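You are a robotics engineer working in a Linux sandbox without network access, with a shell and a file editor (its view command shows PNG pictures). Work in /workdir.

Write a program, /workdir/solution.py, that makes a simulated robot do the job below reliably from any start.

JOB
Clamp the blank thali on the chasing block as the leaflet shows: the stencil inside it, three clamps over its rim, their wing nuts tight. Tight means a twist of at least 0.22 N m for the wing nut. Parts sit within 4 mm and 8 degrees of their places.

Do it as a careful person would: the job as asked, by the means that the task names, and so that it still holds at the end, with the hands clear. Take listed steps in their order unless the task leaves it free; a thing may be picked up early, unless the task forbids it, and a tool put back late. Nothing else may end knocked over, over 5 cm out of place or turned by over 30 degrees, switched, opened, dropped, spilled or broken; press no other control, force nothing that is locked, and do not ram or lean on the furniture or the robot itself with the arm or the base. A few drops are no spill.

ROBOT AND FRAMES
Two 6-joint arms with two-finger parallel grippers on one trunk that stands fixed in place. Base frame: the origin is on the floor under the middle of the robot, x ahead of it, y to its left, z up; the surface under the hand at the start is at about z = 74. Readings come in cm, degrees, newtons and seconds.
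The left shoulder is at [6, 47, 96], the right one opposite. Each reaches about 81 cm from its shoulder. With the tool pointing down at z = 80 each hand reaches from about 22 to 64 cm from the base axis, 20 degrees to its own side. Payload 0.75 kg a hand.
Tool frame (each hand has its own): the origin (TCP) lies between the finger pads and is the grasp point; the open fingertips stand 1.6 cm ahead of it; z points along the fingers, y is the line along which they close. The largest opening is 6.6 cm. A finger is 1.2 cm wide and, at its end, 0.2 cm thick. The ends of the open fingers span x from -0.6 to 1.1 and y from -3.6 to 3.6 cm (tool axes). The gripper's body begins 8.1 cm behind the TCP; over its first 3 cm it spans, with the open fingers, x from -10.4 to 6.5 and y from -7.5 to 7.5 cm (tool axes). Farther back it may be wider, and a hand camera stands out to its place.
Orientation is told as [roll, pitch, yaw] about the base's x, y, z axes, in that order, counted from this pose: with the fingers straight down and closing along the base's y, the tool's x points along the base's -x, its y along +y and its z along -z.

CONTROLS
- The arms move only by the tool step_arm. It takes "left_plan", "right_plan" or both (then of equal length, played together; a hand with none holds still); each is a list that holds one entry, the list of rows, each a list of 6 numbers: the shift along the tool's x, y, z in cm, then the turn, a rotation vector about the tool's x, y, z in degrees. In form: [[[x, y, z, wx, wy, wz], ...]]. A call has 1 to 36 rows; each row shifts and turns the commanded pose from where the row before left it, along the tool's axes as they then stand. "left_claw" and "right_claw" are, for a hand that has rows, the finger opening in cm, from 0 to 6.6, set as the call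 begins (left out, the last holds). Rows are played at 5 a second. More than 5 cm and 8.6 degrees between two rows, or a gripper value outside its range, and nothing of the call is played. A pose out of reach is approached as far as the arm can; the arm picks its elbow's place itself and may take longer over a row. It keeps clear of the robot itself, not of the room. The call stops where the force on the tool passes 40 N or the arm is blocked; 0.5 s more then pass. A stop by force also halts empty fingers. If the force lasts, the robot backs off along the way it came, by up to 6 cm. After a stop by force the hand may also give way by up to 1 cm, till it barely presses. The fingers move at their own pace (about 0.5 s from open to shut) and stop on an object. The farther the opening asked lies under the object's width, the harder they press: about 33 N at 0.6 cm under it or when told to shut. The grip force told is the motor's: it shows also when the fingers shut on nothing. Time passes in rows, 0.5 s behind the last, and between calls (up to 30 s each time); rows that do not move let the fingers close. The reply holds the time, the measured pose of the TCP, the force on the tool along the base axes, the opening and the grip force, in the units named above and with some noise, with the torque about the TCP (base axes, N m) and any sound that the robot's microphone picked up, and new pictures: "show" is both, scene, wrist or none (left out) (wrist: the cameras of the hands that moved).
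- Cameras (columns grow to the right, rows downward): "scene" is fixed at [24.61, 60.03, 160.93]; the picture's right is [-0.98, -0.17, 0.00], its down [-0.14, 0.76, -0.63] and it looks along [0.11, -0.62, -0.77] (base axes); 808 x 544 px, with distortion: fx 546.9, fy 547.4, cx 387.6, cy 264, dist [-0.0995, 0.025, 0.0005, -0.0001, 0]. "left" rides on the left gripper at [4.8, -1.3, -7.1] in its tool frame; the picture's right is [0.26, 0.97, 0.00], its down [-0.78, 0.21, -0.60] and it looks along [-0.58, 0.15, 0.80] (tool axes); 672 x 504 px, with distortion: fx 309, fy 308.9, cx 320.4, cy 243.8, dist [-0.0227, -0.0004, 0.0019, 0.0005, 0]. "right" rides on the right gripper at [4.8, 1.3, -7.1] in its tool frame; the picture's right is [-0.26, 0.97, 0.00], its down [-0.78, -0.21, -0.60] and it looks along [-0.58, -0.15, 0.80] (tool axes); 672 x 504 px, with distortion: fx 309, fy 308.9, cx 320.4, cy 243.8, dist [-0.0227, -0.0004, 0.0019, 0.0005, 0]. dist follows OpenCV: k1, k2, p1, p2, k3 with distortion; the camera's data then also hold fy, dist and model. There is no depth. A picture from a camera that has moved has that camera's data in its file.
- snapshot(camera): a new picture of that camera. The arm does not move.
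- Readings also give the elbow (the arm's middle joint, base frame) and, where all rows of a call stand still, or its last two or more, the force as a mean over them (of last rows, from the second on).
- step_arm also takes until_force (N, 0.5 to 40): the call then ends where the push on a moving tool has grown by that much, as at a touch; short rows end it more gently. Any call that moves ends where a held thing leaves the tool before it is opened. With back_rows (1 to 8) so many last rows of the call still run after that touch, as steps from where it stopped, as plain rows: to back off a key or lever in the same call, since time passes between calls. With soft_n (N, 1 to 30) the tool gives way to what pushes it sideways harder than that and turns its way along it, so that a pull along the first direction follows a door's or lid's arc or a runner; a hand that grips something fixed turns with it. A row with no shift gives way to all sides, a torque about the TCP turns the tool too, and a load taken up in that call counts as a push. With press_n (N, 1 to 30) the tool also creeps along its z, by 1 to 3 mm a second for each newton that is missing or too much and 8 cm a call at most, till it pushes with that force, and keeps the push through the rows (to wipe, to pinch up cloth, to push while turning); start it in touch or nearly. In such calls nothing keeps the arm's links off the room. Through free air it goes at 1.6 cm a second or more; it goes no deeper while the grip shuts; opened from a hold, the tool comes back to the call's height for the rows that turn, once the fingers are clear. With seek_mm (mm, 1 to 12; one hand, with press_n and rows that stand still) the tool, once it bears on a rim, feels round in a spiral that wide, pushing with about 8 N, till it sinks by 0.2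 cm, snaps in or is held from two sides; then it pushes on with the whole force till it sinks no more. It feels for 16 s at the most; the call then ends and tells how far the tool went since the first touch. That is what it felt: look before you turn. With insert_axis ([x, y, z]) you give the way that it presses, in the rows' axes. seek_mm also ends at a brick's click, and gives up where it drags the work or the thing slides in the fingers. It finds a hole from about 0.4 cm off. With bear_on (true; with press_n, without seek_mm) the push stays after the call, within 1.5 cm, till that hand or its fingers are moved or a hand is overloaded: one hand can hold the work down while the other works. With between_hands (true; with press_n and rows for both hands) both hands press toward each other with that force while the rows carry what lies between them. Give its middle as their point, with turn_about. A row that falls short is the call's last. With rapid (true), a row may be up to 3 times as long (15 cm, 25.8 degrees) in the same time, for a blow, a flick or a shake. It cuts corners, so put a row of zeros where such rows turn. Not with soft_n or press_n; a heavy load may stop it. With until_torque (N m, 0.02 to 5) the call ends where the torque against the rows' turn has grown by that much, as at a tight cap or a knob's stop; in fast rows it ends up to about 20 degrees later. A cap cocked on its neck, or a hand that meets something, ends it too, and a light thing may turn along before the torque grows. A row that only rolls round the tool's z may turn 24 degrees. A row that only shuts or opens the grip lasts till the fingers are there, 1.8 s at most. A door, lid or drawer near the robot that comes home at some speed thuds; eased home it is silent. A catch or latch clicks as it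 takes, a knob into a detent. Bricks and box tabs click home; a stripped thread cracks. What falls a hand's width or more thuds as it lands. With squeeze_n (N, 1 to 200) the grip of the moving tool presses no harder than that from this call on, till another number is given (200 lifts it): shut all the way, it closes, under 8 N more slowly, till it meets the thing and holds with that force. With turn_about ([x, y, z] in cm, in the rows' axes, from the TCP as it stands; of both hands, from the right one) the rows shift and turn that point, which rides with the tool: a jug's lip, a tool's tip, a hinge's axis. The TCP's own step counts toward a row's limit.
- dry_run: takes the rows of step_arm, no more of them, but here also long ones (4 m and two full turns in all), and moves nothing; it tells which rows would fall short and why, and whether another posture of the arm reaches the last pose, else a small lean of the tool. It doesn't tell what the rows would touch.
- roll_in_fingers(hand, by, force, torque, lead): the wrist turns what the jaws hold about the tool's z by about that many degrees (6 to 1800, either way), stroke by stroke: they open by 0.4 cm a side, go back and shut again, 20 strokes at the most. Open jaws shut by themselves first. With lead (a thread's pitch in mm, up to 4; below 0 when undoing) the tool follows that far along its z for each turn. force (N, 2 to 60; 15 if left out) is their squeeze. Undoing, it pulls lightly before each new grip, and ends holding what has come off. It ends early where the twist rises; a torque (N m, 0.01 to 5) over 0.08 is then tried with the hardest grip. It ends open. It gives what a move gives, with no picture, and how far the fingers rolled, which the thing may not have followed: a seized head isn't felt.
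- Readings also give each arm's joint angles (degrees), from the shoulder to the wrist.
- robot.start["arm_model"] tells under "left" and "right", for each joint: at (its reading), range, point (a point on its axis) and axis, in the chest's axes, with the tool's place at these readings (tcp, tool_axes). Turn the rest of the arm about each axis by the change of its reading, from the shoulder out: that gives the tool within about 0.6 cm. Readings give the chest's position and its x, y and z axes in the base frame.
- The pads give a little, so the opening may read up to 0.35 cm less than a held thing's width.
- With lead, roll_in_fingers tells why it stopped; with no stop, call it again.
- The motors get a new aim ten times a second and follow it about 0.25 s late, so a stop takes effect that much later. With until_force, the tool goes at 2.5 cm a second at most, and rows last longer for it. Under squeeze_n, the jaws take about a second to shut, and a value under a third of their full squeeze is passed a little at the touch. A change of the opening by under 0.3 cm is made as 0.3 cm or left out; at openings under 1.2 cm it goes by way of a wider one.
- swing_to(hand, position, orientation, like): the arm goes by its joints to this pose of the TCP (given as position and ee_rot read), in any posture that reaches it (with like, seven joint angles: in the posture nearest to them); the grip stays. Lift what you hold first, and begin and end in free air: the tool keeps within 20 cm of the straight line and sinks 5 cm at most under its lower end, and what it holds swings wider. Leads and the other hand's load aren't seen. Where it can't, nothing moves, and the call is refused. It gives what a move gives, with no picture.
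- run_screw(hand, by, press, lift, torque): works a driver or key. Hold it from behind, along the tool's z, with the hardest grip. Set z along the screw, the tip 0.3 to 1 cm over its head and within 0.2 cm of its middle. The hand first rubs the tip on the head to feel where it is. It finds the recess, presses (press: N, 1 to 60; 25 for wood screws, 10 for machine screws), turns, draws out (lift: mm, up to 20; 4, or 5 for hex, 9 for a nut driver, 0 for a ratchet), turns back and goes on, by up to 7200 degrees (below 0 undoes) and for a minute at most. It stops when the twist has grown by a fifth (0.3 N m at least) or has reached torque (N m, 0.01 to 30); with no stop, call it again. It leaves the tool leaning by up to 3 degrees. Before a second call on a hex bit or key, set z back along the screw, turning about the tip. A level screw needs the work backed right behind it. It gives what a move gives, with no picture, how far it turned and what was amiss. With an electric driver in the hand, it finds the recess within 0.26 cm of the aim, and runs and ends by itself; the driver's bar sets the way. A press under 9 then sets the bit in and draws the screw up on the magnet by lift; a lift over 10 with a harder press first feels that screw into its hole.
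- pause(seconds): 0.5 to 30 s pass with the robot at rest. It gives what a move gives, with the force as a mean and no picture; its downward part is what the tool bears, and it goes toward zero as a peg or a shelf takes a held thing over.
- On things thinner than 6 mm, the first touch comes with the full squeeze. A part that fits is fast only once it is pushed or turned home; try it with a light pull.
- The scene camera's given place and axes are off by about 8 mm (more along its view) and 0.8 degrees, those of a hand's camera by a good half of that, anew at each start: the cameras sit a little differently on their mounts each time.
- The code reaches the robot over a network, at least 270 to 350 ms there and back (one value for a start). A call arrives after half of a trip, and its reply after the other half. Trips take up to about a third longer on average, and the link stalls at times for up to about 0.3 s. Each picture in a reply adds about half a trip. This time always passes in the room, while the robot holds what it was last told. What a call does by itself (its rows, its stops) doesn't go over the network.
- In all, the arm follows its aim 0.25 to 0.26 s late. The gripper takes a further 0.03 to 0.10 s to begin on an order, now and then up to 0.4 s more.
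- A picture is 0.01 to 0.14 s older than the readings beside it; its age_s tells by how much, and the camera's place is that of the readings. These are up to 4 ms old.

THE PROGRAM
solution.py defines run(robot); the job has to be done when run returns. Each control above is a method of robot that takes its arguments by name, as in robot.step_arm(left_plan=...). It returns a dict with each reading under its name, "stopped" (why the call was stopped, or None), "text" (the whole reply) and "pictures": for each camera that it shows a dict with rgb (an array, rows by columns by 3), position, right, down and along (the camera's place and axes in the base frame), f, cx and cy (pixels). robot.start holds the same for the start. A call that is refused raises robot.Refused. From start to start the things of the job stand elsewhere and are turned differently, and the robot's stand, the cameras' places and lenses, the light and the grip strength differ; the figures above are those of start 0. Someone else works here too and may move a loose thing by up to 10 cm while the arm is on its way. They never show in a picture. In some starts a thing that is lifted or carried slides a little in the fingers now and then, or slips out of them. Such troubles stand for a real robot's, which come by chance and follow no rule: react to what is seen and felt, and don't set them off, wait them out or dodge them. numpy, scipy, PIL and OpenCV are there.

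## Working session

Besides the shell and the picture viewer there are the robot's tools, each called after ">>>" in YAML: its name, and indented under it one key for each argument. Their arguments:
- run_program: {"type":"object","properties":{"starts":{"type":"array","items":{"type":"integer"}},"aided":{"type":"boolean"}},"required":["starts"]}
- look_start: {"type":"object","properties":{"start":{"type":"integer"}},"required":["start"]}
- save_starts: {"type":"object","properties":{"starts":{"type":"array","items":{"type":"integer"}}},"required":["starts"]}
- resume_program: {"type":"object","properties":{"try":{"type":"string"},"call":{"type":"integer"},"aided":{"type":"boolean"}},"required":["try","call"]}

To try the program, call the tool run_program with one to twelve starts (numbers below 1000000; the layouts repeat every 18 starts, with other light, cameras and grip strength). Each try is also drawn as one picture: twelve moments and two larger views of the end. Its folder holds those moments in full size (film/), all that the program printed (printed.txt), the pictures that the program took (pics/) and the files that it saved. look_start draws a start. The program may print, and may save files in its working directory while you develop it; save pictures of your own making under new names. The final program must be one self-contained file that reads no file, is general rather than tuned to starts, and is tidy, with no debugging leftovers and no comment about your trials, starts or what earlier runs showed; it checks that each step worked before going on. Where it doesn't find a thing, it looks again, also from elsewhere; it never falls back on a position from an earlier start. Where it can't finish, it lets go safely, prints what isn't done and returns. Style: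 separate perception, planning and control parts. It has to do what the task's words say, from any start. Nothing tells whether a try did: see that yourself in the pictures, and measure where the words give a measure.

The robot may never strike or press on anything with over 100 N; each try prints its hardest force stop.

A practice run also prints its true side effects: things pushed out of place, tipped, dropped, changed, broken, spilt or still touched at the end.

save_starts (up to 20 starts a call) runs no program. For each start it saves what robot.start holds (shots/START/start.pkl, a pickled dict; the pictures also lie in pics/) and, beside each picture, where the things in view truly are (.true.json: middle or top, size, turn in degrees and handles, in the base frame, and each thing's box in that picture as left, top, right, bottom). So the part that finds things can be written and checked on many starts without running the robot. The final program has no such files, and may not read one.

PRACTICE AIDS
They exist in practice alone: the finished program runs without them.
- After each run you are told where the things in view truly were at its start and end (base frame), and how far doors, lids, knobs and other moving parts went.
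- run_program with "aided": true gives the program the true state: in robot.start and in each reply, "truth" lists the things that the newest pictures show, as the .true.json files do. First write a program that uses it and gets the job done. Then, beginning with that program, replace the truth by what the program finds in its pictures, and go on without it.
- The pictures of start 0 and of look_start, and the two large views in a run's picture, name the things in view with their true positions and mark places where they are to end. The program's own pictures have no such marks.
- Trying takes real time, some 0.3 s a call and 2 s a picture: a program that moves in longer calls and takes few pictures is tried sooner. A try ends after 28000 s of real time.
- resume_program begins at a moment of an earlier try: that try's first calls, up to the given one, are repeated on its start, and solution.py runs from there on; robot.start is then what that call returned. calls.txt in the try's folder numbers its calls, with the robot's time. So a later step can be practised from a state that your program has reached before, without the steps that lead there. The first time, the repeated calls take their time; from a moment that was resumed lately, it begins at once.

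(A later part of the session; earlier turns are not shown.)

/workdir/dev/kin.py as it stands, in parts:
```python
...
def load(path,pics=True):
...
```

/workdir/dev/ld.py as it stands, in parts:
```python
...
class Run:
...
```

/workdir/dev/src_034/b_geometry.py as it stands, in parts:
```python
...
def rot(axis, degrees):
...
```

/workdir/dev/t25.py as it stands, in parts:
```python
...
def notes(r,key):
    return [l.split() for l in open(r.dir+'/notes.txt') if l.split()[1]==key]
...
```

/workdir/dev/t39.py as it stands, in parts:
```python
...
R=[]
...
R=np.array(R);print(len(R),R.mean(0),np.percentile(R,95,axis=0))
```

>>> run_program:
  starts: [200,201,202,203,204,205,206,207,208]

```text
start 200: the program ran to its end; ended at 1777 s after 760 calls; force stops 0; side effects: none; picture: runs/034_start200/film.png
truly, at the start (base frame, cm): chasing block middle [52.1, -5.4, 79.9], turned -90.0 degrees; blank brass thali middle [56.1, 20.1, 76.2], turned -90.0 degrees; leaf stencil middle [57.4, -30.4, 76.9], turned -90.0 degrees; step clamp middle [36.7, -23.6, 75.1], turned -173.0 degrees; step clamp middle [35.8, -40.4, 75.1], turned -116.0 degrees; step clamp middle [45.9, -42.5, 75.2], turned 72.0 degrees; wing nut middle [35.5, 27.9, 75.0], turned 177.0 degrees; wing nut middle [34.7, 19.2, 74.9], turned 10.0 degrees; wing nut middle [40.3, 20.1, 75.9], turned 88.0 degrees; chasing set board middle [51.6, -5.4, 76.2], turned -90.0 degrees
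truly, at the end (base frame, cm): chasing block middle [51.5, -4.0, 79.9], turned -89.0 degrees; blank brass thali middle [51.7, -4.0, 81.0], turned -137.0 degrees; leaf stencil middle [51.7, -4.0, 82.0], turned -60.0 degrees; step clamp middle [46.2, 4.8, 81.3], turned 118.0 degrees; step clamp middle [46.5, -13.0, 81.3], turned -121.0 degrees; step clamp middle [61.8, -3.8, 81.3], turned 2.0 degrees; wing nut middle [46.2, 4.9, 84.1], turned -72.0 degrees; wing nut middle [46.4, -13.0, 84.1], turned 17.0 degrees; wing nut middle [61.8, -3.9, 84.1], turned -55.0 degrees
The thali is clamped, with the stencil inside and all three wing nuts tight.

start 201: the program ran to its end; ended at 1583 s after 678 calls; force stops 0; side effects: none; picture: runs/034_start201/film.png
truly, at the start (base frame, cm): chasing block middle [52.1, -5.4, 79.9], turned -90.0 degrees; blank brass thali middle [56.1, 20.1, 76.2], turned -90.0 degrees; leaf stencil middle [57.4, -30.4, 76.9], turned -90.0 degrees; step clamp middle [48.0, -44.8, 75.0], turned 30.0 degrees; step clamp middle [36.1, -34.0, 75.1], turned 148.0 degrees; step clamp middle [38.7, -23.5, 76.8], turned 145.0 degrees; wing nut middle [35.7, 21.2, 75.0], turned 128.0 degrees; wing nut middle [43.8, 19.6, 75.9], turned 118.0 degrees; wing nut middle [35.3, 29.4, 75.0], turned -173.0 degrees; chasing set board middle [51.6, -5.4, 76.2], turned -90.0 degrees
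truly, at the end (base frame, cm): chasing block middle [51.6, -4.1, 79.9], turned -90.0 degrees; blank brass thali middle [51.5, -3.9, 81.0], turned -139.0 degrees; leaf stencil middle [51.7, -3.9, 82.0], turned -60.0 degrees; step clamp middle [61.9, -4.1, 81.3], turned 0.0 degrees; step clamp middle [46.5, 4.8, 81.3], turned 124.0 degrees; step clamp middle [46.4, -13.0, 81.3], turned -119.0 degrees; wing nut middle [46.4, -13.0, 84.1], turned -41.0 degrees; wing nut middle [46.4, 4.8, 84.1], turned 69.0 degrees
The thali is clamped, with the stencil inside and all three wing nuts tight.

start 202: the program ran to its end; ended at 1747 s after 726 calls; force stops 0; side effects: none; picture: runs/034_start202/film.png
truly, at the start (base frame, cm): chasing block middle [52.1, -5.4, 79.9], turned -90.0 degrees; blank brass thali middle [57.1, 30.1, 76.2], turned 15.0 degrees; leaf stencil middle [58.3, -40.7, 76.9], turned 120.0 degrees; step clamp middle [35.9, -24.0, 75.2], turned 22.0 degrees; step clamp middle [36.9, -31.8, 75.8], turned -94.0 degrees; step clamp middle [42.1, -43.2, 75.2], turned 116.0 degrees; wing nut middle [43.5, 14.2, 76.0], turned -88.0 degrees; wing nut middle [35.1, 15.7, 75.0], turned 25.0 degrees; wing nut middle [34.7, -14.6, 74.8], turned -121.0 degrees; chasing set board middle [51.6, -5.4, 76.2], turned -90.0 degrees
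truly, at the end (base frame, cm): chasing block middle [51.6, -3.8, 79.9], turned -91.0 degrees; blank brass thali middle [51.7, -3.7, 81.0], turned -36.0 degrees; leaf stencil middle [51.8, -3.7, 82.0], turned 118.0 degrees; step clamp middle [62.0, -3.9, 81.3], turned -1.0 degrees; step clamp middle [46.4, -12.6, 81.3], turned -122.0 degrees; step clamp middle [46.6, 5.3, 81.3], turned 120.0 degrees; wing nut middle [46.5, 5.2, 84.1], turned 15.0 degrees; wing nut middle [46.3, -12.6, 84.1], turned 60.0 degrees; wing nut middle [61.9, -3.9, 84.1], turned -165.0 degrees
The thali is clamped, with the stencil inside and all three wing nuts tight.

start 203: the program ran to its end; ended at 1667 s after 680 calls; force stops 0; side effects: none; picture: runs/034_start203/film.png
truly, at the start (base frame, cm): chasing block middle [51.0, -3.8, 79.9], turned -92.0 degrees; blank brass thali middle [59.1, 26.0, 76.2], turned -94.0 degrees; leaf stencil middle [59.5, -36.8, 76.9], turned -95.0 degrees; step clamp middle [44.0, -20.4, 75.8], turned -82.0 degrees; step clamp middle [33.9, -28.8, 75.2], turned -65.0 degrees; step clamp middle [38.2, -40.4, 75.1], turned -164.0 degrees; wing nut middle [43.0, 14.8, 76.0], turned 113.0 degrees; wing nut middle [42.6, 24.1, 76.0], turned -19.0 degrees; wing nut middle [37.2, 14.9, 75.9], turned -94.0 degrees; chasing set board middle [50.5, -3.7, 76.2], turned -92.0 degrees
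truly, at the end (base frame, cm): chasing block middle [51.4, -3.7, 79.9], turned -92.0 degrees; blank brass thali middle [51.4, -3.6, 81.0], turned -145.0 degrees; leaf stencil middle [51.4, -3.7, 82.0], turned -32.0 degrees; step clamp middle [61.6, -4.0, 81.3], turned -1.0 degrees; step clamp middle [46.0, -12.5, 81.3], turned -122.0 degrees; wing nut middle [45.9, -12.5, 84.1], turned 18.0 degrees; wing nut middle [61.6, -4.0, 84.1], turned 72.0 degrees
The thali is clamped, with the stencil inside and all three wing nuts tight.

start 204: the program ran to its end; ended at 1697 s after 687 calls; force stops 0; side effects: none; picture: runs/034_start204/film.png
truly, at the start (base frame, cm): chasing block middle [47.1, -0.4, 79.9], turned -90.0 degrees; blank brass thali middle [51.5, 27.2, 76.2], turned 2.0 degrees; leaf stencil middle [52.0, -33.7, 76.9], turned 96.0 degrees; step clamp middle [30.3, 4.4, 75.0], turned 121.0 degrees; step clamp middle [32.0, -36.3, 74.8], turned -38.0 degrees; step clamp middle [31.6, -22.2, 75.1], turned -125.0 degrees; wing nut middle [35.9, 37.8, 74.7], turned 171.0 degrees; wing nut middle [29.9, 13.2, 74.9], turned -25.0 degrees; wing nut middle [29.9, -8.0, 74.9], turned 111.0 degrees; chasing set board middle [46.6, -0.4, 76.2], turned -90.0 degrees
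truly, at the end (base frame, cm): chasing block middle [47.5, -0.4, 79.9], turned -90.0 degrees; blank brass thali middle [47.5, -0.3, 81.0], turned -28.0 degrees; leaf stencil middle [47.6, -0.5, 82.0], turned 90.0 degrees; step clamp middle [42.4, 8.5, 81.3], turned 120.0 degrees; step clamp middle [42.3, -9.4, 81.3], turned -120.0 degrees; wing nut middle [42.3, 8.5, 84.1], turned 66.0 degrees; wing nut middle [42.3, -9.3, 84.1], turned 122.0 degrees
The thali is clamped, with the stencil inside and all three wing nuts tight.

start 205: the program ran to its end; ended at 1724 s after 688 calls; force stops 0; side effects: none; picture: runs/034_start205/film.png
truly, at the start (base frame, cm): chasing block middle [39.4, -11.6, 79.9], turned -9.0 degrees; blank brass thali middle [46.1, 15.1, 76.2], turned -90.0 degrees; leaf stencil middle [50.1, -42.2, 76.9], turned 91.0 degrees; step clamp middle [24.8, -45.6, 74.6], turned -84.0 degrees; step clamp middle [24.8, -35.3, 75.0], turned 118.0 degrees; step clamp middle [37.1, -42.6, 75.8], turned -54.0 degrees; wing nut middle [33.3, 19.5, 76.0], turned 75.0 degrees; wing nut middle [25.6, 16.3, 75.0], turned 8.0 degrees; wing nut middle [30.8, 27.1, 74.8], turned 138.0 degrees; chasing set board middle [41.6, -10.4, 76.2], turned -90.0 degrees; chasing block leaflet middle [72.3, -7.9, 87.3], turned -89.0 degrees
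truly, at the end (base frame, cm): chasing block middle [39.3, -11.4, 79.9], turned -8.0 degrees; blank brass thali middle [39.4, -11.4, 81.0], turned -136.0 degrees; leaf stencil middle [39.4, -11.4, 82.0], turned 142.0 degrees; step clamp middle [29.7, -15.3, 81.3], turned -157.0 degrees; step clamp middle [40.8, -1.2, 81.3], turned 82.0 degrees; step clamp middle [47.4, -17.7, 81.3], turned -37.0 degrees; wing nut middle [40.7, -1.2, 84.1], turned 106.0 degrees; wing nut middle [29.7, -15.3, 84.1], turned 127.0 degrees; wing nut middle [47.4, -17.7, 84.1], turned -43.0 degrees; chasing set board middle [41.6, -10.4, 76.2], turned -90.0 degrees
The thali is clamped, with the stencil inside and all three wing nuts tight.

start 206: the program ran to its end; ended at 1864 s after 778 calls; force stops 1, the hardest at 46 N; side effects: none; picture: runs/034_start206/film.png
truly, at the start (base frame, cm): chasing block middle [51.4, -6.2, 79.9], turned -91.0 degrees; blank brass thali middle [55.6, 19.3, 76.2], turned -91.0 degrees; leaf stencil middle [56.4, -38.8, 76.9], turned 170.0 degrees; step clamp middle [49.4, -24.7, 75.8], turned -52.0 degrees; step clamp middle [35.1, -34.3, 75.2], turned -4.0 degrees; step clamp middle [32.6, -19.8, 75.0], turned 84.0 degrees; wing nut middle [34.7, 18.6, 75.0], turned -119.0 degrees; wing nut middle [33.7, 5.8, 74.8], turned 14.0 degrees; wing nut middle [41.3, 20.1, 75.9], turned 29.0 degrees; chasing set board middle [50.9, -6.2, 76.2], turned -91.0 degrees
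truly, at the end (base frame, cm): chasing block middle [50.0, -4.6, 79.9], turned -96.0 degrees; blank brass thali middle [50.0, -4.5, 81.0], turned -147.0 degrees; leaf stencil middle [50.0, -4.6, 82.0], turned 174.0 degrees; step clamp middle [43.9, -13.0, 81.3], turned -126.0 degrees; step clamp middle [45.8, 4.8, 81.3], turned 115.0 degrees; step clamp middle [60.2, -5.7, 81.3], turned -7.0 degrees; wing nut middle [43.9, -12.9, 84.1], turned -7.0 degrees; wing nut middle [45.8, 4.9, 84.1], turned 84.0 degrees; wing nut middle [60.2, -5.7, 84.1], turned -160.0 degrees
The thali is clamped, with the stencil inside and all three wing nuts tight.

start 207: the program ran to its end; ended at 1637 s after 654 calls; force stops 1, the hardest at 40 N; side effects: none; picture: runs/034_start207/film.png
truly, at the start (base frame, cm): chasing block middle [37.1, -5.4, 79.9], turned -90.0 degrees; blank brass thali middle [41.1, 20.1, 76.2], turned -90.0 degrees; leaf stencil middle [42.4, -30.4, 76.9], turned -90.0 degrees; step clamp middle [20.2, -23.0, 74.6], turned 91.0 degrees; step clamp middle [23.5, -30.9, 76.8], turned -136.0 degrees; step clamp middle [30.5, -34.3, 76.8], turned 54.0 degrees; wing nut middle [24.3, 29.6, 76.0], turned -46.0 degrees; wing nut middle [28.5, 23.9, 75.9], turned -22.0 degrees; wing nut middle [23.3, 18.7, 75.9], turned -156.0 degrees; chasing set board middle [36.6, -5.4, 76.2], turned -90.0 degrees; chasing block leaflet middle [64.7, -7.4, 87.3], turned -88.0 degrees
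truly, at the end (base frame, cm): chasing block middle [37.3, -5.4, 79.9], turned -91.0 degrees; blank brass thali middle [37.6, -5.4, 81.0], turned -102.0 degrees; leaf stencil middle [37.5, -5.3, 82.0], turned -62.0 degrees; step clamp middle [47.6, -5.7, 81.3], turned -1.0 degrees; step clamp middle [32.0, -14.2, 81.3], turned -122.0 degrees; step clamp middle [32.5, 3.6, 81.3], turned 121.0 degrees; wing nut middle [32.4, 3.6, 84.1], turned -73.0 degrees; wing nut middle [47.6, -5.7, 84.1], turned -136.0 degrees; wing nut middle [32.0, -14.2, 84.1], turned -32.0 degrees; chasing set board middle [36.6, -5.4, 76.2], turned -90.0 degrees
The thali is clamped, with the stencil inside and all three wing nuts tight.

start 208: the program ran to its end; ended at 1591 s after 681 calls; force stops 0; side effects: none; picture: runs/034_start208/film.png
truly, at the start (base frame, cm): chasing block middle [42.1, -10.4, 79.9], turned -90.0 degrees; blank brass thali middle [50.4, 24.1, 76.2], turned -57.0 degrees; leaf stencil middle [51.6, -43.1, 76.9], turned 90.0 degrees; step clamp middle [23.4, -29.7, 75.0], turned 81.0 degrees; step clamp middle [30.8, -47.9, 75.0], turned -33.0 degrees; step clamp middle [27.8, -38.5, 75.8], turned -83.0 degrees; wing nut middle [24.4, 19.4, 74.7], turned -90.0 degrees; wing nut middle [34.9, 26.6, 75.0], turned 11.0 degrees; wing nut middle [33.7, 14.8, 76.0], turned -11.0 degrees; chasing set board middle [41.6, -10.4, 76.2], turned -90.0 degrees
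truly, at the end (base frame, cm): chasing block middle [42.2, -10.6, 79.9], turned -106.0 degrees; blank brass thali middle [42.2, -10.7, 81.0], turned -124.0 degrees; leaf stencil middle [42.3, -10.5, 82.0], turned 103.0 degrees; step clamp middle [52.0, -13.6, 81.3], turned -16.0 degrees; step clamp middle [39.7, -0.6, 81.3], turned 105.0 degrees; step clamp middle [34.7, -17.7, 81.3], turned -136.0 degrees; wing nut middle [39.7, -0.6, 84.1], turned -123.0 degrees; wing nut middle [34.7, -17.7, 84.1], turned -66.0 degrees; chasing set board middle [41.6, -10.4, 76.2], turned -90.0 degrees
The thali is clamped, with the stencil inside and all three wing nuts tight.
```

```bash
cd /workdir; ls runs/034_start203 runs/034_start203/film; ls runs/034_start203/pics | tail -5; tail -4 runs/034_start203/calls.txt | cut -c1-200
```

```text
runs/034_start203:
calls.txt
film
film.png
pics
printed.txt
solution.py

runs/034_start203/film:
00_0s.png
01_53s.png
02_93s.png
03_164s.png
04_271s.png
05_381s.png
06_596s.png
07_781s.png
08_962s.png
09_1186s.png
10_1395s.png
11_1667s.png
702_right.png
710_right.json
710_right.png
717_right.json
717_right.png
677 1660.1 s step_arm
678 1661.8 s step_arm
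679 1662.9 s step_arm
680 1666.4 s step_arm
```

View /workdir/runs/034_start203/film.png

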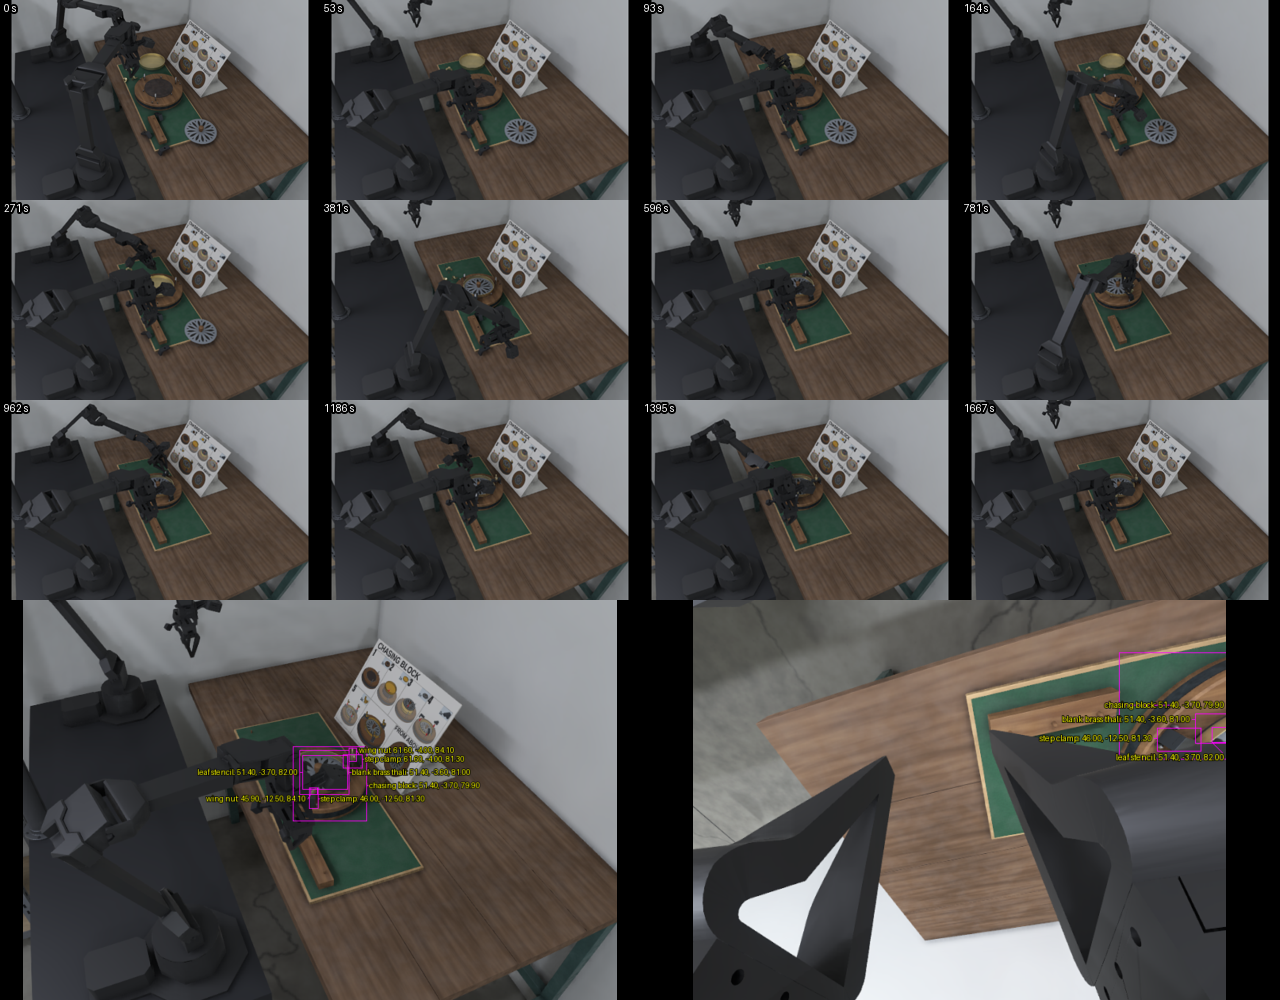

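```bash
cd /workdir; cat > dev/lastpics.py <<'E'
import sys,glob,cv2,numpy as np,os
rows=[]
for g in sys.argv[1:]:
    d=glob.glob(f'/workdir/runs/{g}')[0];ims=[]
    for side in ('left','right'):
        fs=sorted(glob.glob(f'{d}/pics/*_{side}.png'),key=lambda f:int(os.path.basename(f).split('_')[0]))
        f=fs[-1];im=cv2.imread(f);cv2.putText(im,g+' '+os.path.basename(f),(8,24),0,.7,(0,255,255),2);ims.append(im)
    rows.append(np.hstack(ims))
cv2.imwrite('/workdir/view/g.png',cv2.resize(np.vstack(rows),None,fx=.8,fy=.8,interpolation=cv2.INTER_AREA))
E
python3 dev/lastpics.py 034_start201 034_start203 034_start204 034_start208; cat runs/034_start203/pics/717_right.json | head -30; ls runs/034_start203/pics | wc -l
```

```text
{"position": [40.94, -13.24, 95.12], "right": [-0.169, 0.9856, -0.0117], "down": [0.7834, 0.1416, 0.6051], "along": [0.598, 0.0931, -0.796], "f": 309.0, "cx": 320.4, "cy": 243.8, "fy": 308.9, "dist": [-0.0227, -0.0004, 0.0019, 0.0005, 0], "model": "radial", "age_s": 0.031}338
```

View /workdir/view/g.png

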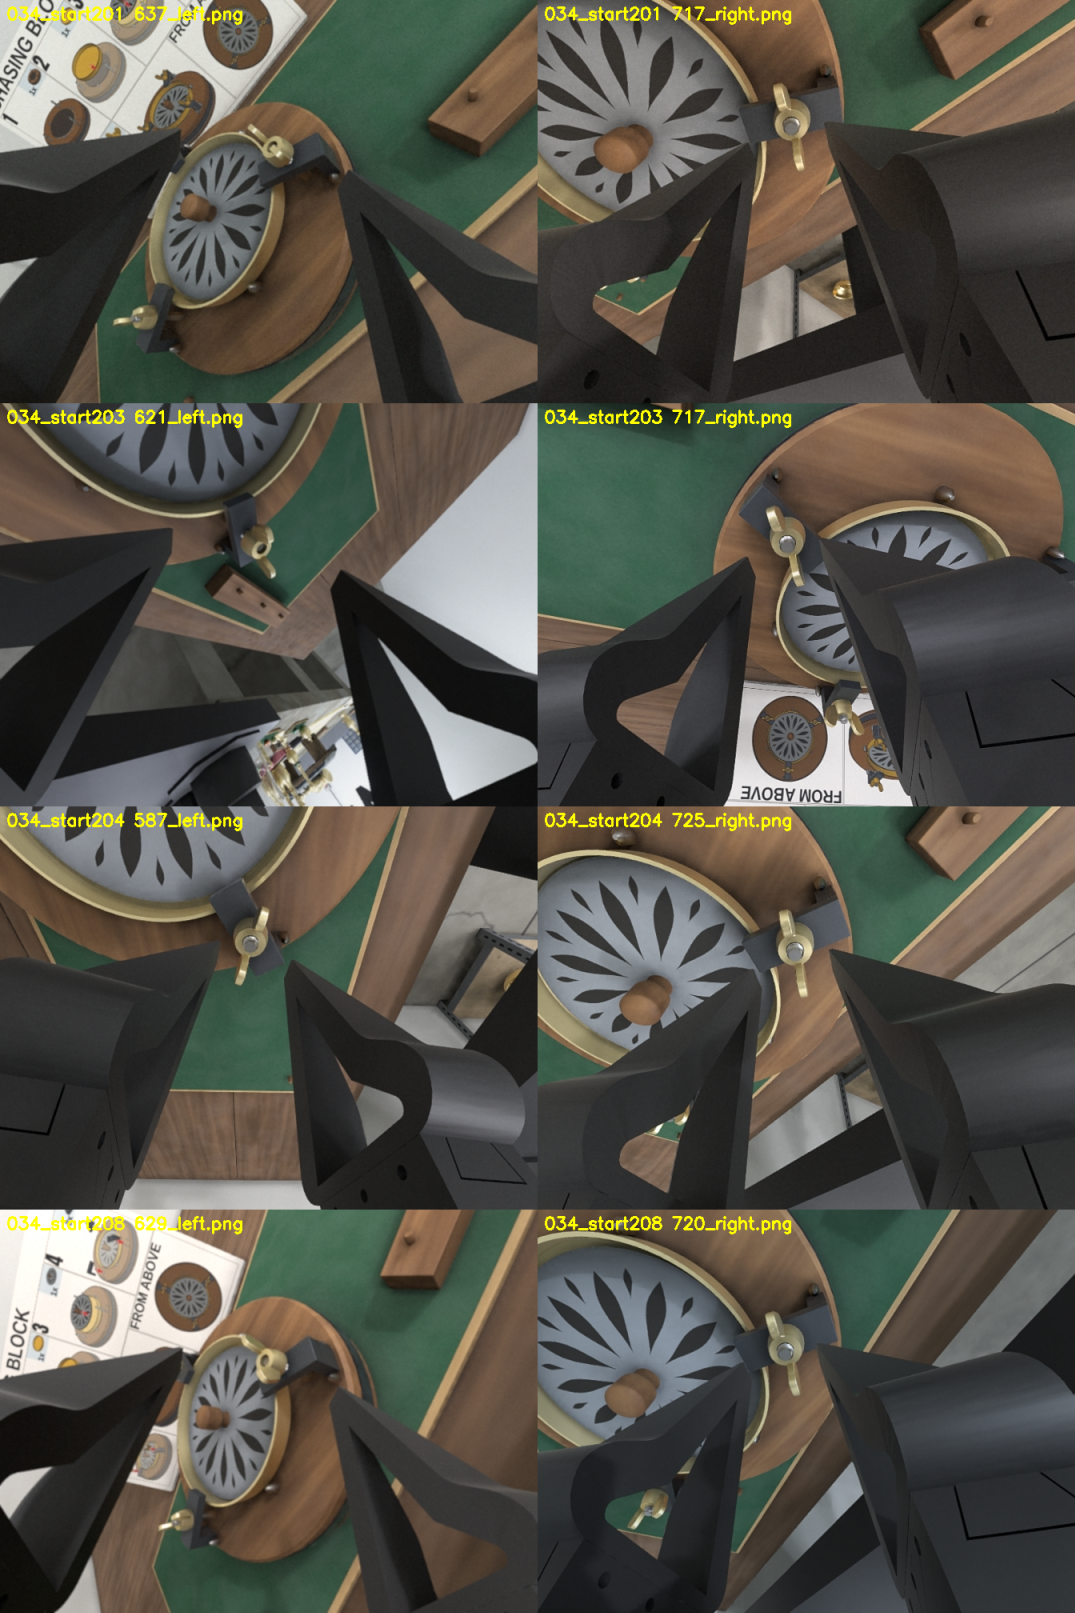

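```bash
cd /workdir; cat > dev/studpics.py <<'E'
import sys,glob,cv2,json,numpy as np,os
rows=[]
for a in sys.argv[1:]:
    g,x,y=a.split(':');P=np.array([float(x),float(y),83.5])
    d=glob.glob(f'/workdir/runs/{g}')[0];ims=[]
    fs=sorted(glob.glob(f'{d}/pics/*_left.png')+glob.glob(f'{d}/pics/*_right.png'),key=lambda f:-int(os.path.basename(f).split('_')[0]))
    for f in fs:
        c=json.load(open(f[:-3]+'json'));v=P-np.array(c['position']);z=v@c['along']
        if z<3:continue
        u,w=c['cx']+c['f']*(v@c['right'])/z,c['cy']+c['f']*(v@c['down'])/z
        if not(30<u<640 and 30<w<470) or not (w<150 or abs(u-330)<45):continue
        h=int(c['f']*5.5/z);im=cv2.copyMakeBorder(cv2.imread(f),400,400,400,400,0)
        im=cv2.resize(im[int(w)+400-h:int(w)+400+h,int(u)+400-h:int(u)+400+h],(260,260),interpolation=cv2.INTER_CUBIC)
        cv2.putText(im,g[9:]+' '+os.path.basename(f)[:-4],(5,16),0,.55,(0,255,255),2);ims.append(im)
        if len(ims)==5:break
    rows.append(np.hstack(ims+[0*ims[0]]*(5-len(ims))))
cv2.imwrite('/workdir/view/g.png',np.vstack(rows))
E
python3 dev/studpics.py 034_start201:61.9:-4.1 034_start203:46.6:5.4 034_start204:57.8:-0.4 034_start208:52:-13.6
```

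```text
(no output)
```

View /workdir/view/g.png

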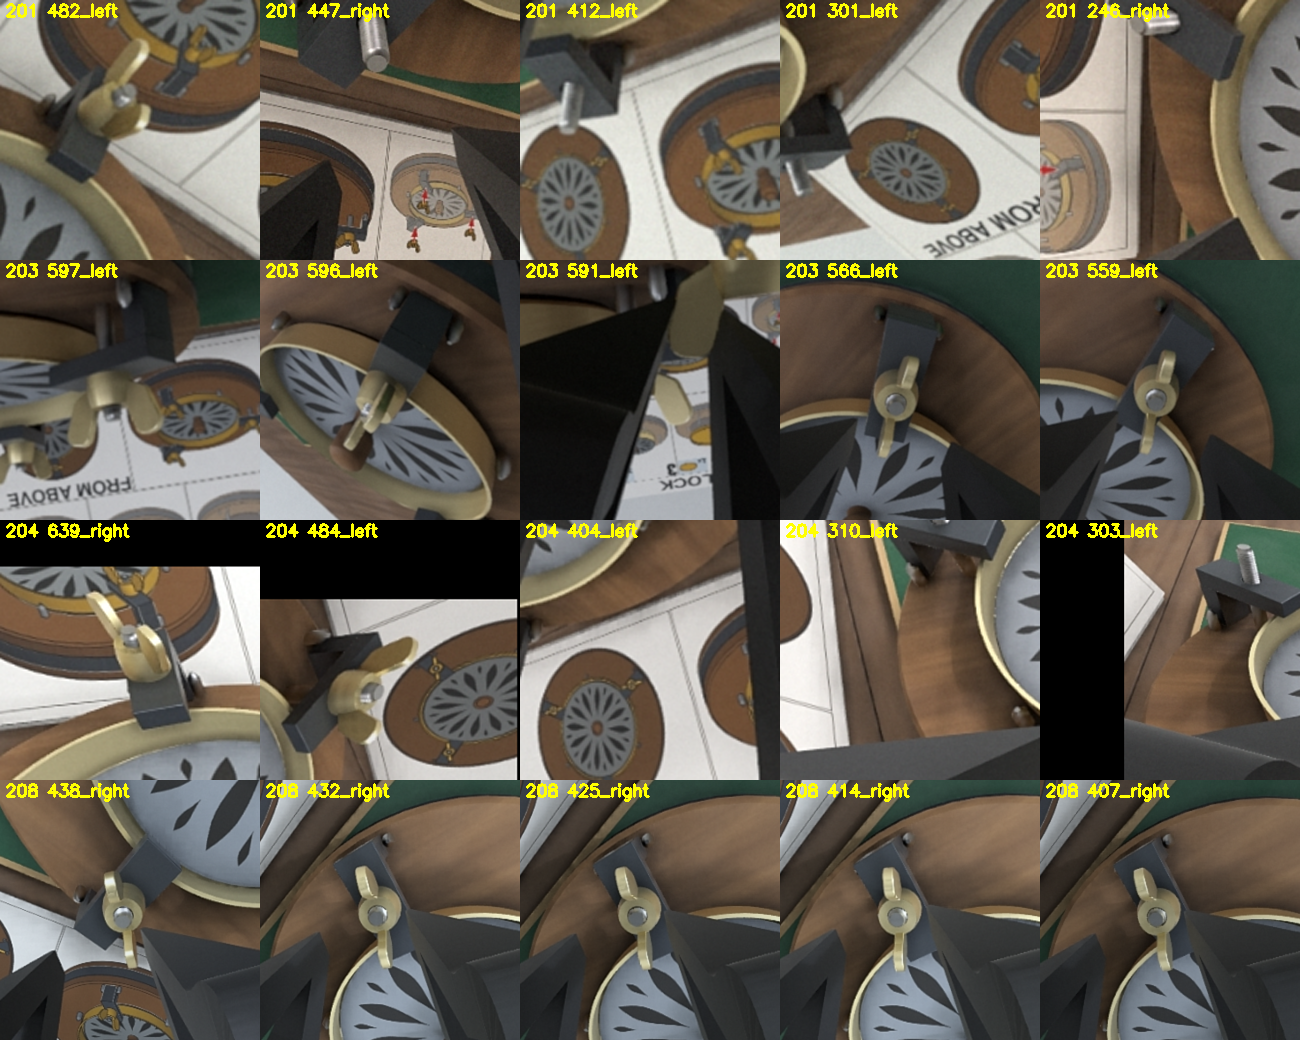

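>>> run_program:
  starts: [209,210,211,212,213,214,215,216,217]

```text
start 209: the program ran to its end; ended at 1824 s after 745 calls; force stops 0; side effects: none; picture: runs/035_start209/film.png
truly, at the start (base frame, cm): chasing block middle [52.1, -5.4, 79.9], turned -90.0 degrees; blank brass thali middle [56.8, 29.9, 76.2], turned 39.0 degrees; leaf stencil middle [58.1, -34.3, 76.9], turned 84.0 degrees; step clamp middle [36.2, -23.0, 76.0], turned -170.0 degrees; step clamp middle [38.3, -30.2, 75.8], turned -86.0 degrees; step clamp middle [45.1, -44.6, 74.6], turned 109.0 degrees; wing nut middle [34.1, 30.7, 74.8], turned -60.0 degrees; wing nut middle [35.3, 24.1, 74.8], turned -93.0 degrees; wing nut middle [34.5, -1.8, 74.9], turned 31.0 degrees; chasing set board middle [51.6, -5.4, 76.2], turned -90.0 degrees
truly, at the end (base frame, cm): chasing block middle [51.4, -4.0, 79.9], turned -91.0 degrees; blank brass thali middle [51.5, -4.0, 81.0], turned -11.0 degrees; leaf stencil middle [51.5, -4.1, 82.0], turned 120.0 degrees; step clamp middle [46.3, 4.9, 81.3], turned 119.0 degrees; step clamp middle [61.7, -4.1, 81.3], turned 0.0 degrees; step clamp middle [46.1, -12.9, 81.3], turned -122.0 degrees; wing nut middle [46.3, 4.9, 84.1], turned 21.0 degrees; wing nut middle [46.1, -12.9, 84.1], turned -45.0 degrees
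The thali is clamped, with the stencil inside and all three wing nuts tight.

start 210: the program ran to its end; ended at 2151 s after 888 calls; force stops 1, the hardest at 40 N; side effects: none; picture: runs/035_start210/film.png
truly, at the start (base frame, cm): chasing block middle [57.1, -0.4, 79.9], turned -90.0 degrees; blank brass thali middle [62.6, 28.8, 76.2], turned 79.0 degrees; leaf stencil middle [63.2, -34.4, 76.9], turned 166.0 degrees; step clamp middle [39.1, 0.8, 74.6], turned -67.0 degrees; step clamp middle [39.6, -27.5, 75.2], turned -18.0 degrees; step clamp middle [42.3, -37.0, 74.6], turned 146.0 degrees; wing nut middle [43.6, 31.6, 76.0], turned 134.0 degrees; wing nut middle [44.6, 24.2, 76.0], turned 27.0 degrees; wing nut middle [40.7, 16.7, 75.0], turned 61.0 degrees; chasing set board middle [56.6, -0.4, 76.2], turned -90.0 degrees
truly, at the end (base frame, cm): chasing block middle [55.2, -0.2, 79.9], turned -90.0 degrees; blank brass thali middle [55.3, -0.1, 81.0], turned 29.0 degrees; leaf stencil middle [55.2, -0.1, 82.0], turned 150.0 degrees; step clamp middle [50.0, 8.7, 81.3], turned 121.0 degrees; step clamp middle [50.0, -9.1, 81.3], turned -121.0 degrees; step clamp middle [65.5, -0.3, 81.3], turned 2.0 degrees; wing nut middle [65.4, -0.2, 84.1], turned -122.0 degrees; wing nut middle [50.1, 8.8, 84.1], turned -138.0 degrees; wing nut middle [50.0, -9.1, 84.1], turned 42.0 degrees
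The thali is clamped, with the stencil inside and all three wing nuts tight.

start 211: the program ran to its end; ended at 1687 s after 683 calls; force stops 0; side effects: none; picture: runs/035_start211/film.png
truly, at the start (base frame, cm): chasing block middle [37.4, -3.9, 79.9], turned 179.0 degrees; blank brass thali middle [44.6, 32.0, 76.2], turned 18.0 degrees; leaf stencil middle [46.7, -28.6, 76.9], turned -90.0 degrees; step clamp middle [26.8, -21.1, 76.3], turned -164.0 degrees; step clamp middle [25.8, -33.0, 75.2], turned 41.0 degrees; step clamp middle [30.2, -40.7, 75.2], turned 116.0 degrees; wing nut middle [26.9, 33.2, 75.0], turned -86.0 degrees; wing nut middle [24.3, 20.5, 75.1], turned -90.0 degrees; wing nut middle [30.8, 15.6, 75.9], turned -145.0 degrees; chasing set board middle [40.7, -3.7, 76.2], turned -90.0 degrees; chasing block leaflet middle [69.9, -5.7, 87.3], turned -91.0 degrees
truly, at the end (base frame, cm): chasing block middle [37.5, -4.1, 79.9], turned -177.0 degrees; blank brass thali middle [37.5, -4.0, 81.0], turned -38.0 degrees; leaf stencil middle [37.6, -4.1, 82.0], turned -56.0 degrees; step clamp middle [28.3, 0.5, 81.3], turned 153.0 degrees; step clamp middle [46.1, 1.5, 81.3], turned 34.0 degrees; step clamp middle [38.2, -14.4, 81.3], turned -91.0 degrees; wing nut middle [38.1, -14.4, 84.1], turned -8.0 degrees; wing nut middle [28.3, 0.5, 84.1], turned 55.0 degrees
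The thali is clamped, with the stencil inside and all three wing nuts tight.

start 212: the program ran to its end; ended at 1822 s after 752 calls; force stops 1, the hardest at 40 N; side effects: none; picture: runs/035_start212/film.png
truly, at the start (base frame, cm): chasing block middle [42.3, -6.6, 79.9], turned -90.0 degrees; blank brass thali middle [45.3, 28.5, 76.2], turned -101.0 degrees; leaf stencil middle [47.5, -31.6, 76.9], turned -90.0 degrees; step clamp middle [24.9, -33.0, 75.0], turned -109.0 degrees; step clamp middle [32.1, -28.2, 76.8], turned 0.0 degrees; step clamp middle [36.4, -37.7, 75.8], turned -90.0 degrees; wing nut middle [24.8, 18.7, 75.2], turned 54.0 degrees; wing nut middle [29.3, 30.6, 75.0], turned -32.0 degrees; wing nut middle [25.2, 10.4, 74.8], turned 85.0 degrees; chasing set board middle [41.8, -6.6, 76.2], turned -90.0 degrees; chasing block leaflet middle [70.5, -2.1, 87.3], turned -90.0 degrees
truly, at the end (base frame, cm): chasing block middle [42.6, -6.6, 79.9], turned -89.0 degrees; blank brass thali middle [42.5, -6.4, 81.0], turned -161.0 degrees; leaf stencil middle [42.7, -6.2, 82.0], turned -60.0 degrees; step clamp middle [37.3, 2.3, 81.3], turned 123.0 degrees; step clamp middle [52.9, -6.5, 81.3], turned 1.0 degrees; step clamp middle [37.6, -15.6, 81.3], turned -120.0 degrees; wing nut middle [52.9, -6.5, 84.1], turned 12.0 degrees; wing nut middle [37.5, -15.6, 84.1], turned 31.0 degrees; wing nut middle [37.3, 2.3, 84.1], turned 72.0 degrees; chasing set board middle [41.8, -6.6, 76.2], turned -90.0 degrees
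The thali is clamped, with the stencil inside and all three wing nuts tight.

start 213: the program ran to its end; ended at 1798 s after 738 calls; force stops 0; side effects: none; picture: runs/035_start213/film.png
truly, at the start (base frame, cm): chasing block middle [47.1, -0.4, 79.9], turned -90.0 degrees; blank brass thali middle [53.7, 31.4, 76.2], turned -177.0 degrees; leaf stencil middle [52.4, -25.4, 76.9], turned -90.0 degrees; step clamp middle [29.1, 1.7, 75.0], turned 108.0 degrees; step clamp middle [30.0, -9.9, 74.6], turned 100.0 degrees; step clamp middle [48.1, -37.9, 75.0], turned -151.0 degrees; wing nut middle [30.6, 33.5, 75.0], turned 78.0 degrees; wing nut middle [38.8, 28.9, 75.9], turned 14.0 degrees; wing nut middle [33.8, 17.3, 75.9], turned 127.0 degrees; chasing set board middle [46.6, -0.4, 76.2], turned -90.0 degrees; chasing block leaflet middle [76.1, -1.6, 87.3], turned -84.0 degrees
truly, at the end (base frame, cm): chasing block middle [47.5, -0.5, 79.9], turned -91.0 degrees; blank brass thali middle [47.6, -0.4, 81.0], turned 147.0 degrees; leaf stencil middle [47.5, -0.6, 82.0], turned -91.0 degrees; step clamp middle [42.4, 8.4, 81.3], turned 117.0 degrees; step clamp middle [42.3, -9.4, 81.3], turned -123.0 degrees; step clamp middle [57.8, -0.7, 81.3], turned -3.0 degrees; wing nut middle [42.3, -9.4, 84.1], turned 2.0 degrees; wing nut middle [42.5, 8.4, 84.1], turned 47.0 degrees; wing nut middle [57.8, -0.6, 84.1], turned -119.0 degrees
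The thali is clamped, with the stencil inside and all three wing nuts tight.

start 214: the program ran to its end; ended at 2058 s after 821 calls; force stops 2, the hardest at 40 N; side effects: none; picture: runs/035_start214/film.png
truly, at the start (base frame, cm): chasing block middle [45.8, -0.2, 79.9], turned -91.0 degrees; blank brass thali middle [50.1, 25.2, 76.2], turned -91.0 degrees; leaf stencil middle [55.3, -33.6, 76.9], turned -175.0 degrees; step clamp middle [41.6, -17.4, 75.8], turned 23.0 degrees; step clamp middle [41.4, -30.8, 75.8], turned -11.0 degrees; step clamp middle [32.5, -33.7, 76.8], turned -89.0 degrees; wing nut middle [43.4, 37.5, 74.9], turned 71.0 degrees; wing nut middle [34.6, 18.1, 76.0], turned -90.0 degrees; wing nut middle [28.3, 16.4, 74.8], turned -112.0 degrees; chasing set board middle [45.3, -0.2, 76.2], turned -91.0 degrees
truly, at the end (base frame, cm): chasing block middle [46.0, -0.5, 79.9], turned -90.0 degrees; blank brass thali middle [46.3, -0.5, 81.0], turned -133.0 degrees; leaf stencil middle [46.1, -0.4, 82.0], turned -122.0 degrees; step clamp middle [41.0, 8.5, 81.3], turned 121.0 degrees; step clamp middle [40.8, -9.3, 81.3], turned -122.0 degrees; step clamp middle [56.5, -0.5, 81.3], turned 1.0 degrees; wing nut middle [40.8, -9.3, 84.1], turned -76.0 degrees; wing nut middle [56.3, -0.5, 84.1], turned -123.0 degrees; wing nut middle [41.0, 8.5, 84.1], turned -74.0 degrees
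The thali is clamped, with the stencil inside and all three wing nuts tight.

start 215: the program ran to its end; ended at 1876 s after 756 calls; force stops 1, the hardest at 40 N; side effects: none; picture: runs/035_start215/film.png
truly, at the start (base frame, cm): chasing block middle [51.6, -4.5, 79.9], turned -91.0 degrees; blank brass thali middle [60.9, 29.1, 76.2], turned 112.0 degrees; leaf stencil middle [56.4, -29.6, 76.9], turned -91.0 degrees; step clamp middle [45.0, -43.1, 75.0], turned -178.0 degrees; step clamp middle [32.7, -8.0, 75.0], turned 70.0 degrees; step clamp middle [34.7, -22.0, 75.7], turned -149.0 degrees; wing nut middle [41.7, 31.2, 75.7], turned 111.0 degrees; wing nut middle [40.2, 13.5, 76.0], turned 40.0 degrees; wing nut middle [34.5, 5.0, 74.9], turned 52.0 degrees; chasing set board middle [51.1, -4.5, 76.2], turned -91.0 degrees
truly, at the end (base frame, cm): chasing block middle [51.2, -3.0, 79.9], turned -92.0 degrees; blank brass thali middle [51.2, -3.0, 81.0], turned 62.0 degrees; leaf stencil middle [51.1, -3.1, 82.0], turned -93.0 degrees; step clamp middle [45.7, -11.7, 81.3], turned -123.0 degrees; step clamp middle [46.4, 6.1, 81.3], turned 118.0 degrees; step clamp middle [61.4, -3.4, 81.3], turned -1.0 degrees; wing nut middle [46.4, 6.1, 84.1], turned -33.0 degrees; wing nut middle [45.7, -11.7, 84.1], turned 17.0 degrees; wing nut middle [61.5, -3.4, 84.1], turned -43.0 degrees
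The thali is clamped, with the stencil inside and all three wing nuts tight.

start 216: the program ran to its end; ended at 1586 s after 656 calls; force stops 0; side effects: none; picture: runs/035_start216/film.png
truly, at the start (base frame, cm): chasing block middle [40.7, -2.1, 79.9], turned -92.0 degrees; blank brass thali middle [47.6, 25.2, 76.2], turned -2.0 degrees; leaf stencil middle [49.0, -35.6, 76.9], turned 60.0 degrees; step clamp middle [36.0, -20.3, 75.8], turned 1.0 degrees; step clamp middle [25.7, -26.1, 75.8], turned 95.0 degrees; step clamp middle [25.6, -36.9, 75.1], turned -55.0 degrees; wing nut middle [24.5, 15.9, 75.0], turned -69.0 degrees; wing nut middle [23.0, 26.3, 74.8], turned -70.0 degrees; wing nut middle [31.1, 18.2, 76.0], turned -132.0 degrees; chasing set board middle [40.2, -2.0, 76.2], turned -92.0 degrees; chasing block leaflet middle [72.0, 0.7, 87.3], turned -100.0 degrees
truly, at the end (base frame, cm): chasing block middle [41.1, -2.1, 79.9], turned -93.0 degrees; blank brass thali middle [41.3, -2.2, 81.0], turned -56.0 degrees; leaf stencil middle [41.1, -2.0, 82.0], turned 87.0 degrees; step clamp middle [35.4, -10.7, 81.3], turned -124.0 degrees; step clamp middle [51.4, -2.6, 81.3], turned -2.0 degrees; step clamp middle [36.5, 7.1, 81.3], turned 121.0 degrees; wing nut middle [35.5, -10.7, 84.1], turned -42.0 degrees; wing nut middle [51.4, -2.7, 84.1], turned -175.0 degrees; wing nut middle [36.4, 7.1, 84.1], turned 12.0 degrees
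The thali is clamped, with the stencil inside and all three wing nuts tight.

start 217: the program ran to its end; ended at 1640 s after 655 calls; force stops 0; side effects: none; picture: runs/035_start217/film.png
truly, at the start (base frame, cm): chasing block middle [41.6, -6.6, 79.9], turned -90.0 degrees; blank brass thali middle [45.3, 24.7, 76.2], turned 105.0 degrees; leaf stencil middle [50.6, -39.8, 76.9], turned 167.0 degrees; step clamp middle [25.3, -38.8, 75.2], turned -59.0 degrees; step clamp middle [37.1, -25.7, 75.8], turned 122.0 degrees; step clamp middle [37.3, -33.2, 75.8], turned -74.0 degrees; wing nut middle [41.2, 11.3, 76.0], turned 1.0 degrees; wing nut middle [26.0, 31.2, 74.8], turned 156.0 degrees; wing nut middle [29.6, 19.9, 76.0], turned -92.0 degrees; chasing set board middle [41.1, -6.6, 76.2], turned -90.0 degrees; chasing block leaflet middle [72.5, 2.4, 87.3], turned -103.0 degrees
truly, at the end (base frame, cm): chasing block middle [41.8, -6.7, 79.9], turned -89.0 degrees; blank brass thali middle [41.8, -6.8, 81.0], turned 104.0 degrees; leaf stencil middle [41.9, -6.7, 82.0], turned -149.0 degrees; step clamp middle [52.0, -6.4, 81.3], turned 2.0 degrees; step clamp middle [36.4, 2.1, 81.3], turned 123.0 degrees; step clamp middle [36.8, -15.8, 81.3], turned -120.0 degrees; wing nut middle [36.8, -15.8, 84.1], turned -68.0 degrees; wing nut middle [52.1, -6.5, 84.1], turned 33.0 degrees; wing nut middle [36.4, 2.1, 84.1], turned -74.0 degrees; chasing set board middle [41.1, -6.6, 76.2], turned -90.0 degrees
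The thali is clamped, with the stencil inside and all three wing nuts tight.
```

```bash
cd /workdir; python3 dev/studpics.py 035_start209:61.7:-4.1 035_start211:46.1:1.5; cd dev; cat > a_tmp.py <<'E'
from t25 import *
import glob,os
for d in sorted(glob.glob('/workdir/runs/03[1-3]_start*')):
    g=os.path.basename(d);r=Run(g)
    S=[l for l in notes(r,'SEAT') if l[2]=='stencil']
    if not S:continue
    n0=int(S[-1][0]);out=[]
    for n in range(n0,len(r.L)):
        T={t['name']:t for t in r.L[n][2].get('truth',[])}
        if not r.L[n][2].get('pictures'):continue
        if all(k in T for k in ('chasing block','leaf stencil','blank brass thali')):
            b=T['chasing block'];R=rot('z',-b['yaw']-90)[:2,:2]
            out.append(np.r_[R@(np.array(T['leaf stencil']['centre'])-b['centre'])[:2],R@(np.array(T['blank brass thali']['centre'])-b['centre'])[:2]])
    out=np.array(out);k=len(out)//5
    seen=' '.join(S[-1][4:7])
    print(g,seen,'| ste',out[:6,:2].mean(0).round(2),'->',out[2*k:3*k,:2].mean(0).round(2),out[-k:,:2].mean(0).round(2),'| tha',out[:6,2:].mean(0).round(2),'->',out[-k:,2:].mean(0).round(2))
E
python3 a_tmp.py
```

```text
031_start130 [ 0.06 0.09 | ste [0.1 0.1] -> [0.09 0.09] [0.12 0.11] | tha [0.1 0.1] -> [0.09 0.11]
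031_start137 [ 0.1 -0.06 | ste [0.1  0.02] -> [0.04 0.  ] [0.16 0.  ] | tha [-0.08  0.  ] -> [0.06 0.  ]
031_start138 [ 0. -0.08 | ste [ 0.  -0.1] -> [ 0.02 -0.07] [-0.06 -0.08] | tha [0.  0.1] -> [-0.03  0.14]
031_start139 [-0.02 -0.09 0.13 | ste [-0.   0.1] -> [0.05 0.16] [0.  0.2] | tha [-0.1  0.1] -> [-0.15  0.1 ]
031_start144 [ 0.14 0.06 | ste [-0.01  0.2 ] -> [-0.    0.19] [-0.   0.1] | tha [0. 0.] -> [ 0.  -0.1]
031_start146 [-0.08 -0.02 0.14 | ste [-0.1 -0.1] -> [-0.08 -0.09] [ 0.  -0.1] | tha [0. 0.] -> [0. 0.]
031_start147 [ 0.18 0.03 | ste [0.1 0.1] -> [0.05 0.1 ] [0.14 0.2 ] | tha [ 0.1 -0.1] -> [0.24 0.  ]
031_start149 [-0.01 -0.02 0.13 | ste [0.1 0. ] -> [-0.  -0.1] [ 0.09 -0.2 ] | tha [0.2  0.11] -> [ 0.2  -0.01]
031_start152 [ 0.07 -0. | ste [0. 0.] -> [0.05 0.  ] [0.1 0. ] | tha [-0.1  0.1] -> [-0.   0.1]
032_start138 [ 0.05 -0.02 | ste [ 0.1  -0.02] -> [ 0.11 -0.09] [ 0. -0.] | tha [0.2 0. ] -> [0.17 0.  ]
032_start153 [ 0.13 0.01 | ste [0.  0.1] -> [0.04 0.12] [0.03 0.1 ] | tha [0.1 0. ] -> [0.23 0.  ]
032_start154 [ 0.08 0.03 | ste [0. 0.] -> [0.07 0.03] [0.1  0.03] | tha [0. 0.] -> [0.1  0.03]
032_start156 [ 0.12 0.18 | ste [0.  0.2] -> [-0.02  0.2 ] [0.   0.17] | tha [0. 0.] -> [0. 0.]
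032_start158 [ 0.09 0.13 | ste [0.  0.1] -> [0.09 0.1 ] [0.1 0.1] | tha [-0.1  0.1] -> [-0.1  0.2]
032_start160 [-0.1 0.05 0.14 | ste [-0.08 -0.08] -> [-0.02 -0.1 ] [ 0.  -0.1] | tha [ 0.02 -0.08] -> [ 0.1 -0.1]
032_start167 [ 0.07 0.03 | ste [0.09 0.2 ] -> [0.04 0.2 ] [0.11 0.09] | tha [-0.   0.1] -> [0.   0.03]
032_start168 [-0.02 -0.13 0.17 | ste [0. 0.] -> [0.1  0.06] [0.1 0. ] | tha [0.2 0. ] -> [0.3 0. ]
033_start156 [0.01 0.07 0.08 | ste [0. 0.] -> [ 0.04 -0.03] [ 0.1  -0.09] | tha [-0.1  0.1] -> [0.   0.11]
033_start160 [ 0.04 -0.03 | ste [ 0.1  -0.08] -> [ 0.07 -0.02] [ 0.1 -0. ] | tha [-0.1  -0.19] -> [-0.  -0.1]
033_start163 [ 0.13 -0.11 | ste [0.1 0.1] -> [0.17 0.02] [0.18 0.08] | tha [0.  0.1] -> [0.08 0.08]
033_start168 [-0.03 -0.03 0.15 | ste [ 0.  -0.1] -> [-0.02 -0.02] [ 0.1  -0.01] | tha [-0.1  0.1] -> [0.   0.19]
033_start169 [ 0.11 -0.09 | ste [ 0.12 -0.1 ] -> [ 0.05 -0.19] [ 0.13 -0.17] | tha [ 0.02 -0.1 ] -> [ 0.03 -0.19]
033_start171 [ 0.24 -0.07 | ste [0.2 0.2] -> [0.17 0.14] [0.19 0.21] | tha [0. 0.] -> [0.04 0.1 ]
033_start173 [ 0.24 -0.02 | ste [0.1 0.2] -> [0.12 0.17] [0.2  0.14] | tha [0.1 0. ] -> [0.1 0. ]
033_start175 [ 0.05 0.11 | ste [-0.1 -0. ] -> [-0.14 -0.03] [-0.2   0.01] | tha [0. 0.] -> [0.   0.06]
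033_start177 [ 0.07 -0.01 | ste [0.1 0. ] -> [ 0.09 -0.02] [ 0.1 -0. ] | tha [-0.1 -0.1] -> [0. 0.]
```

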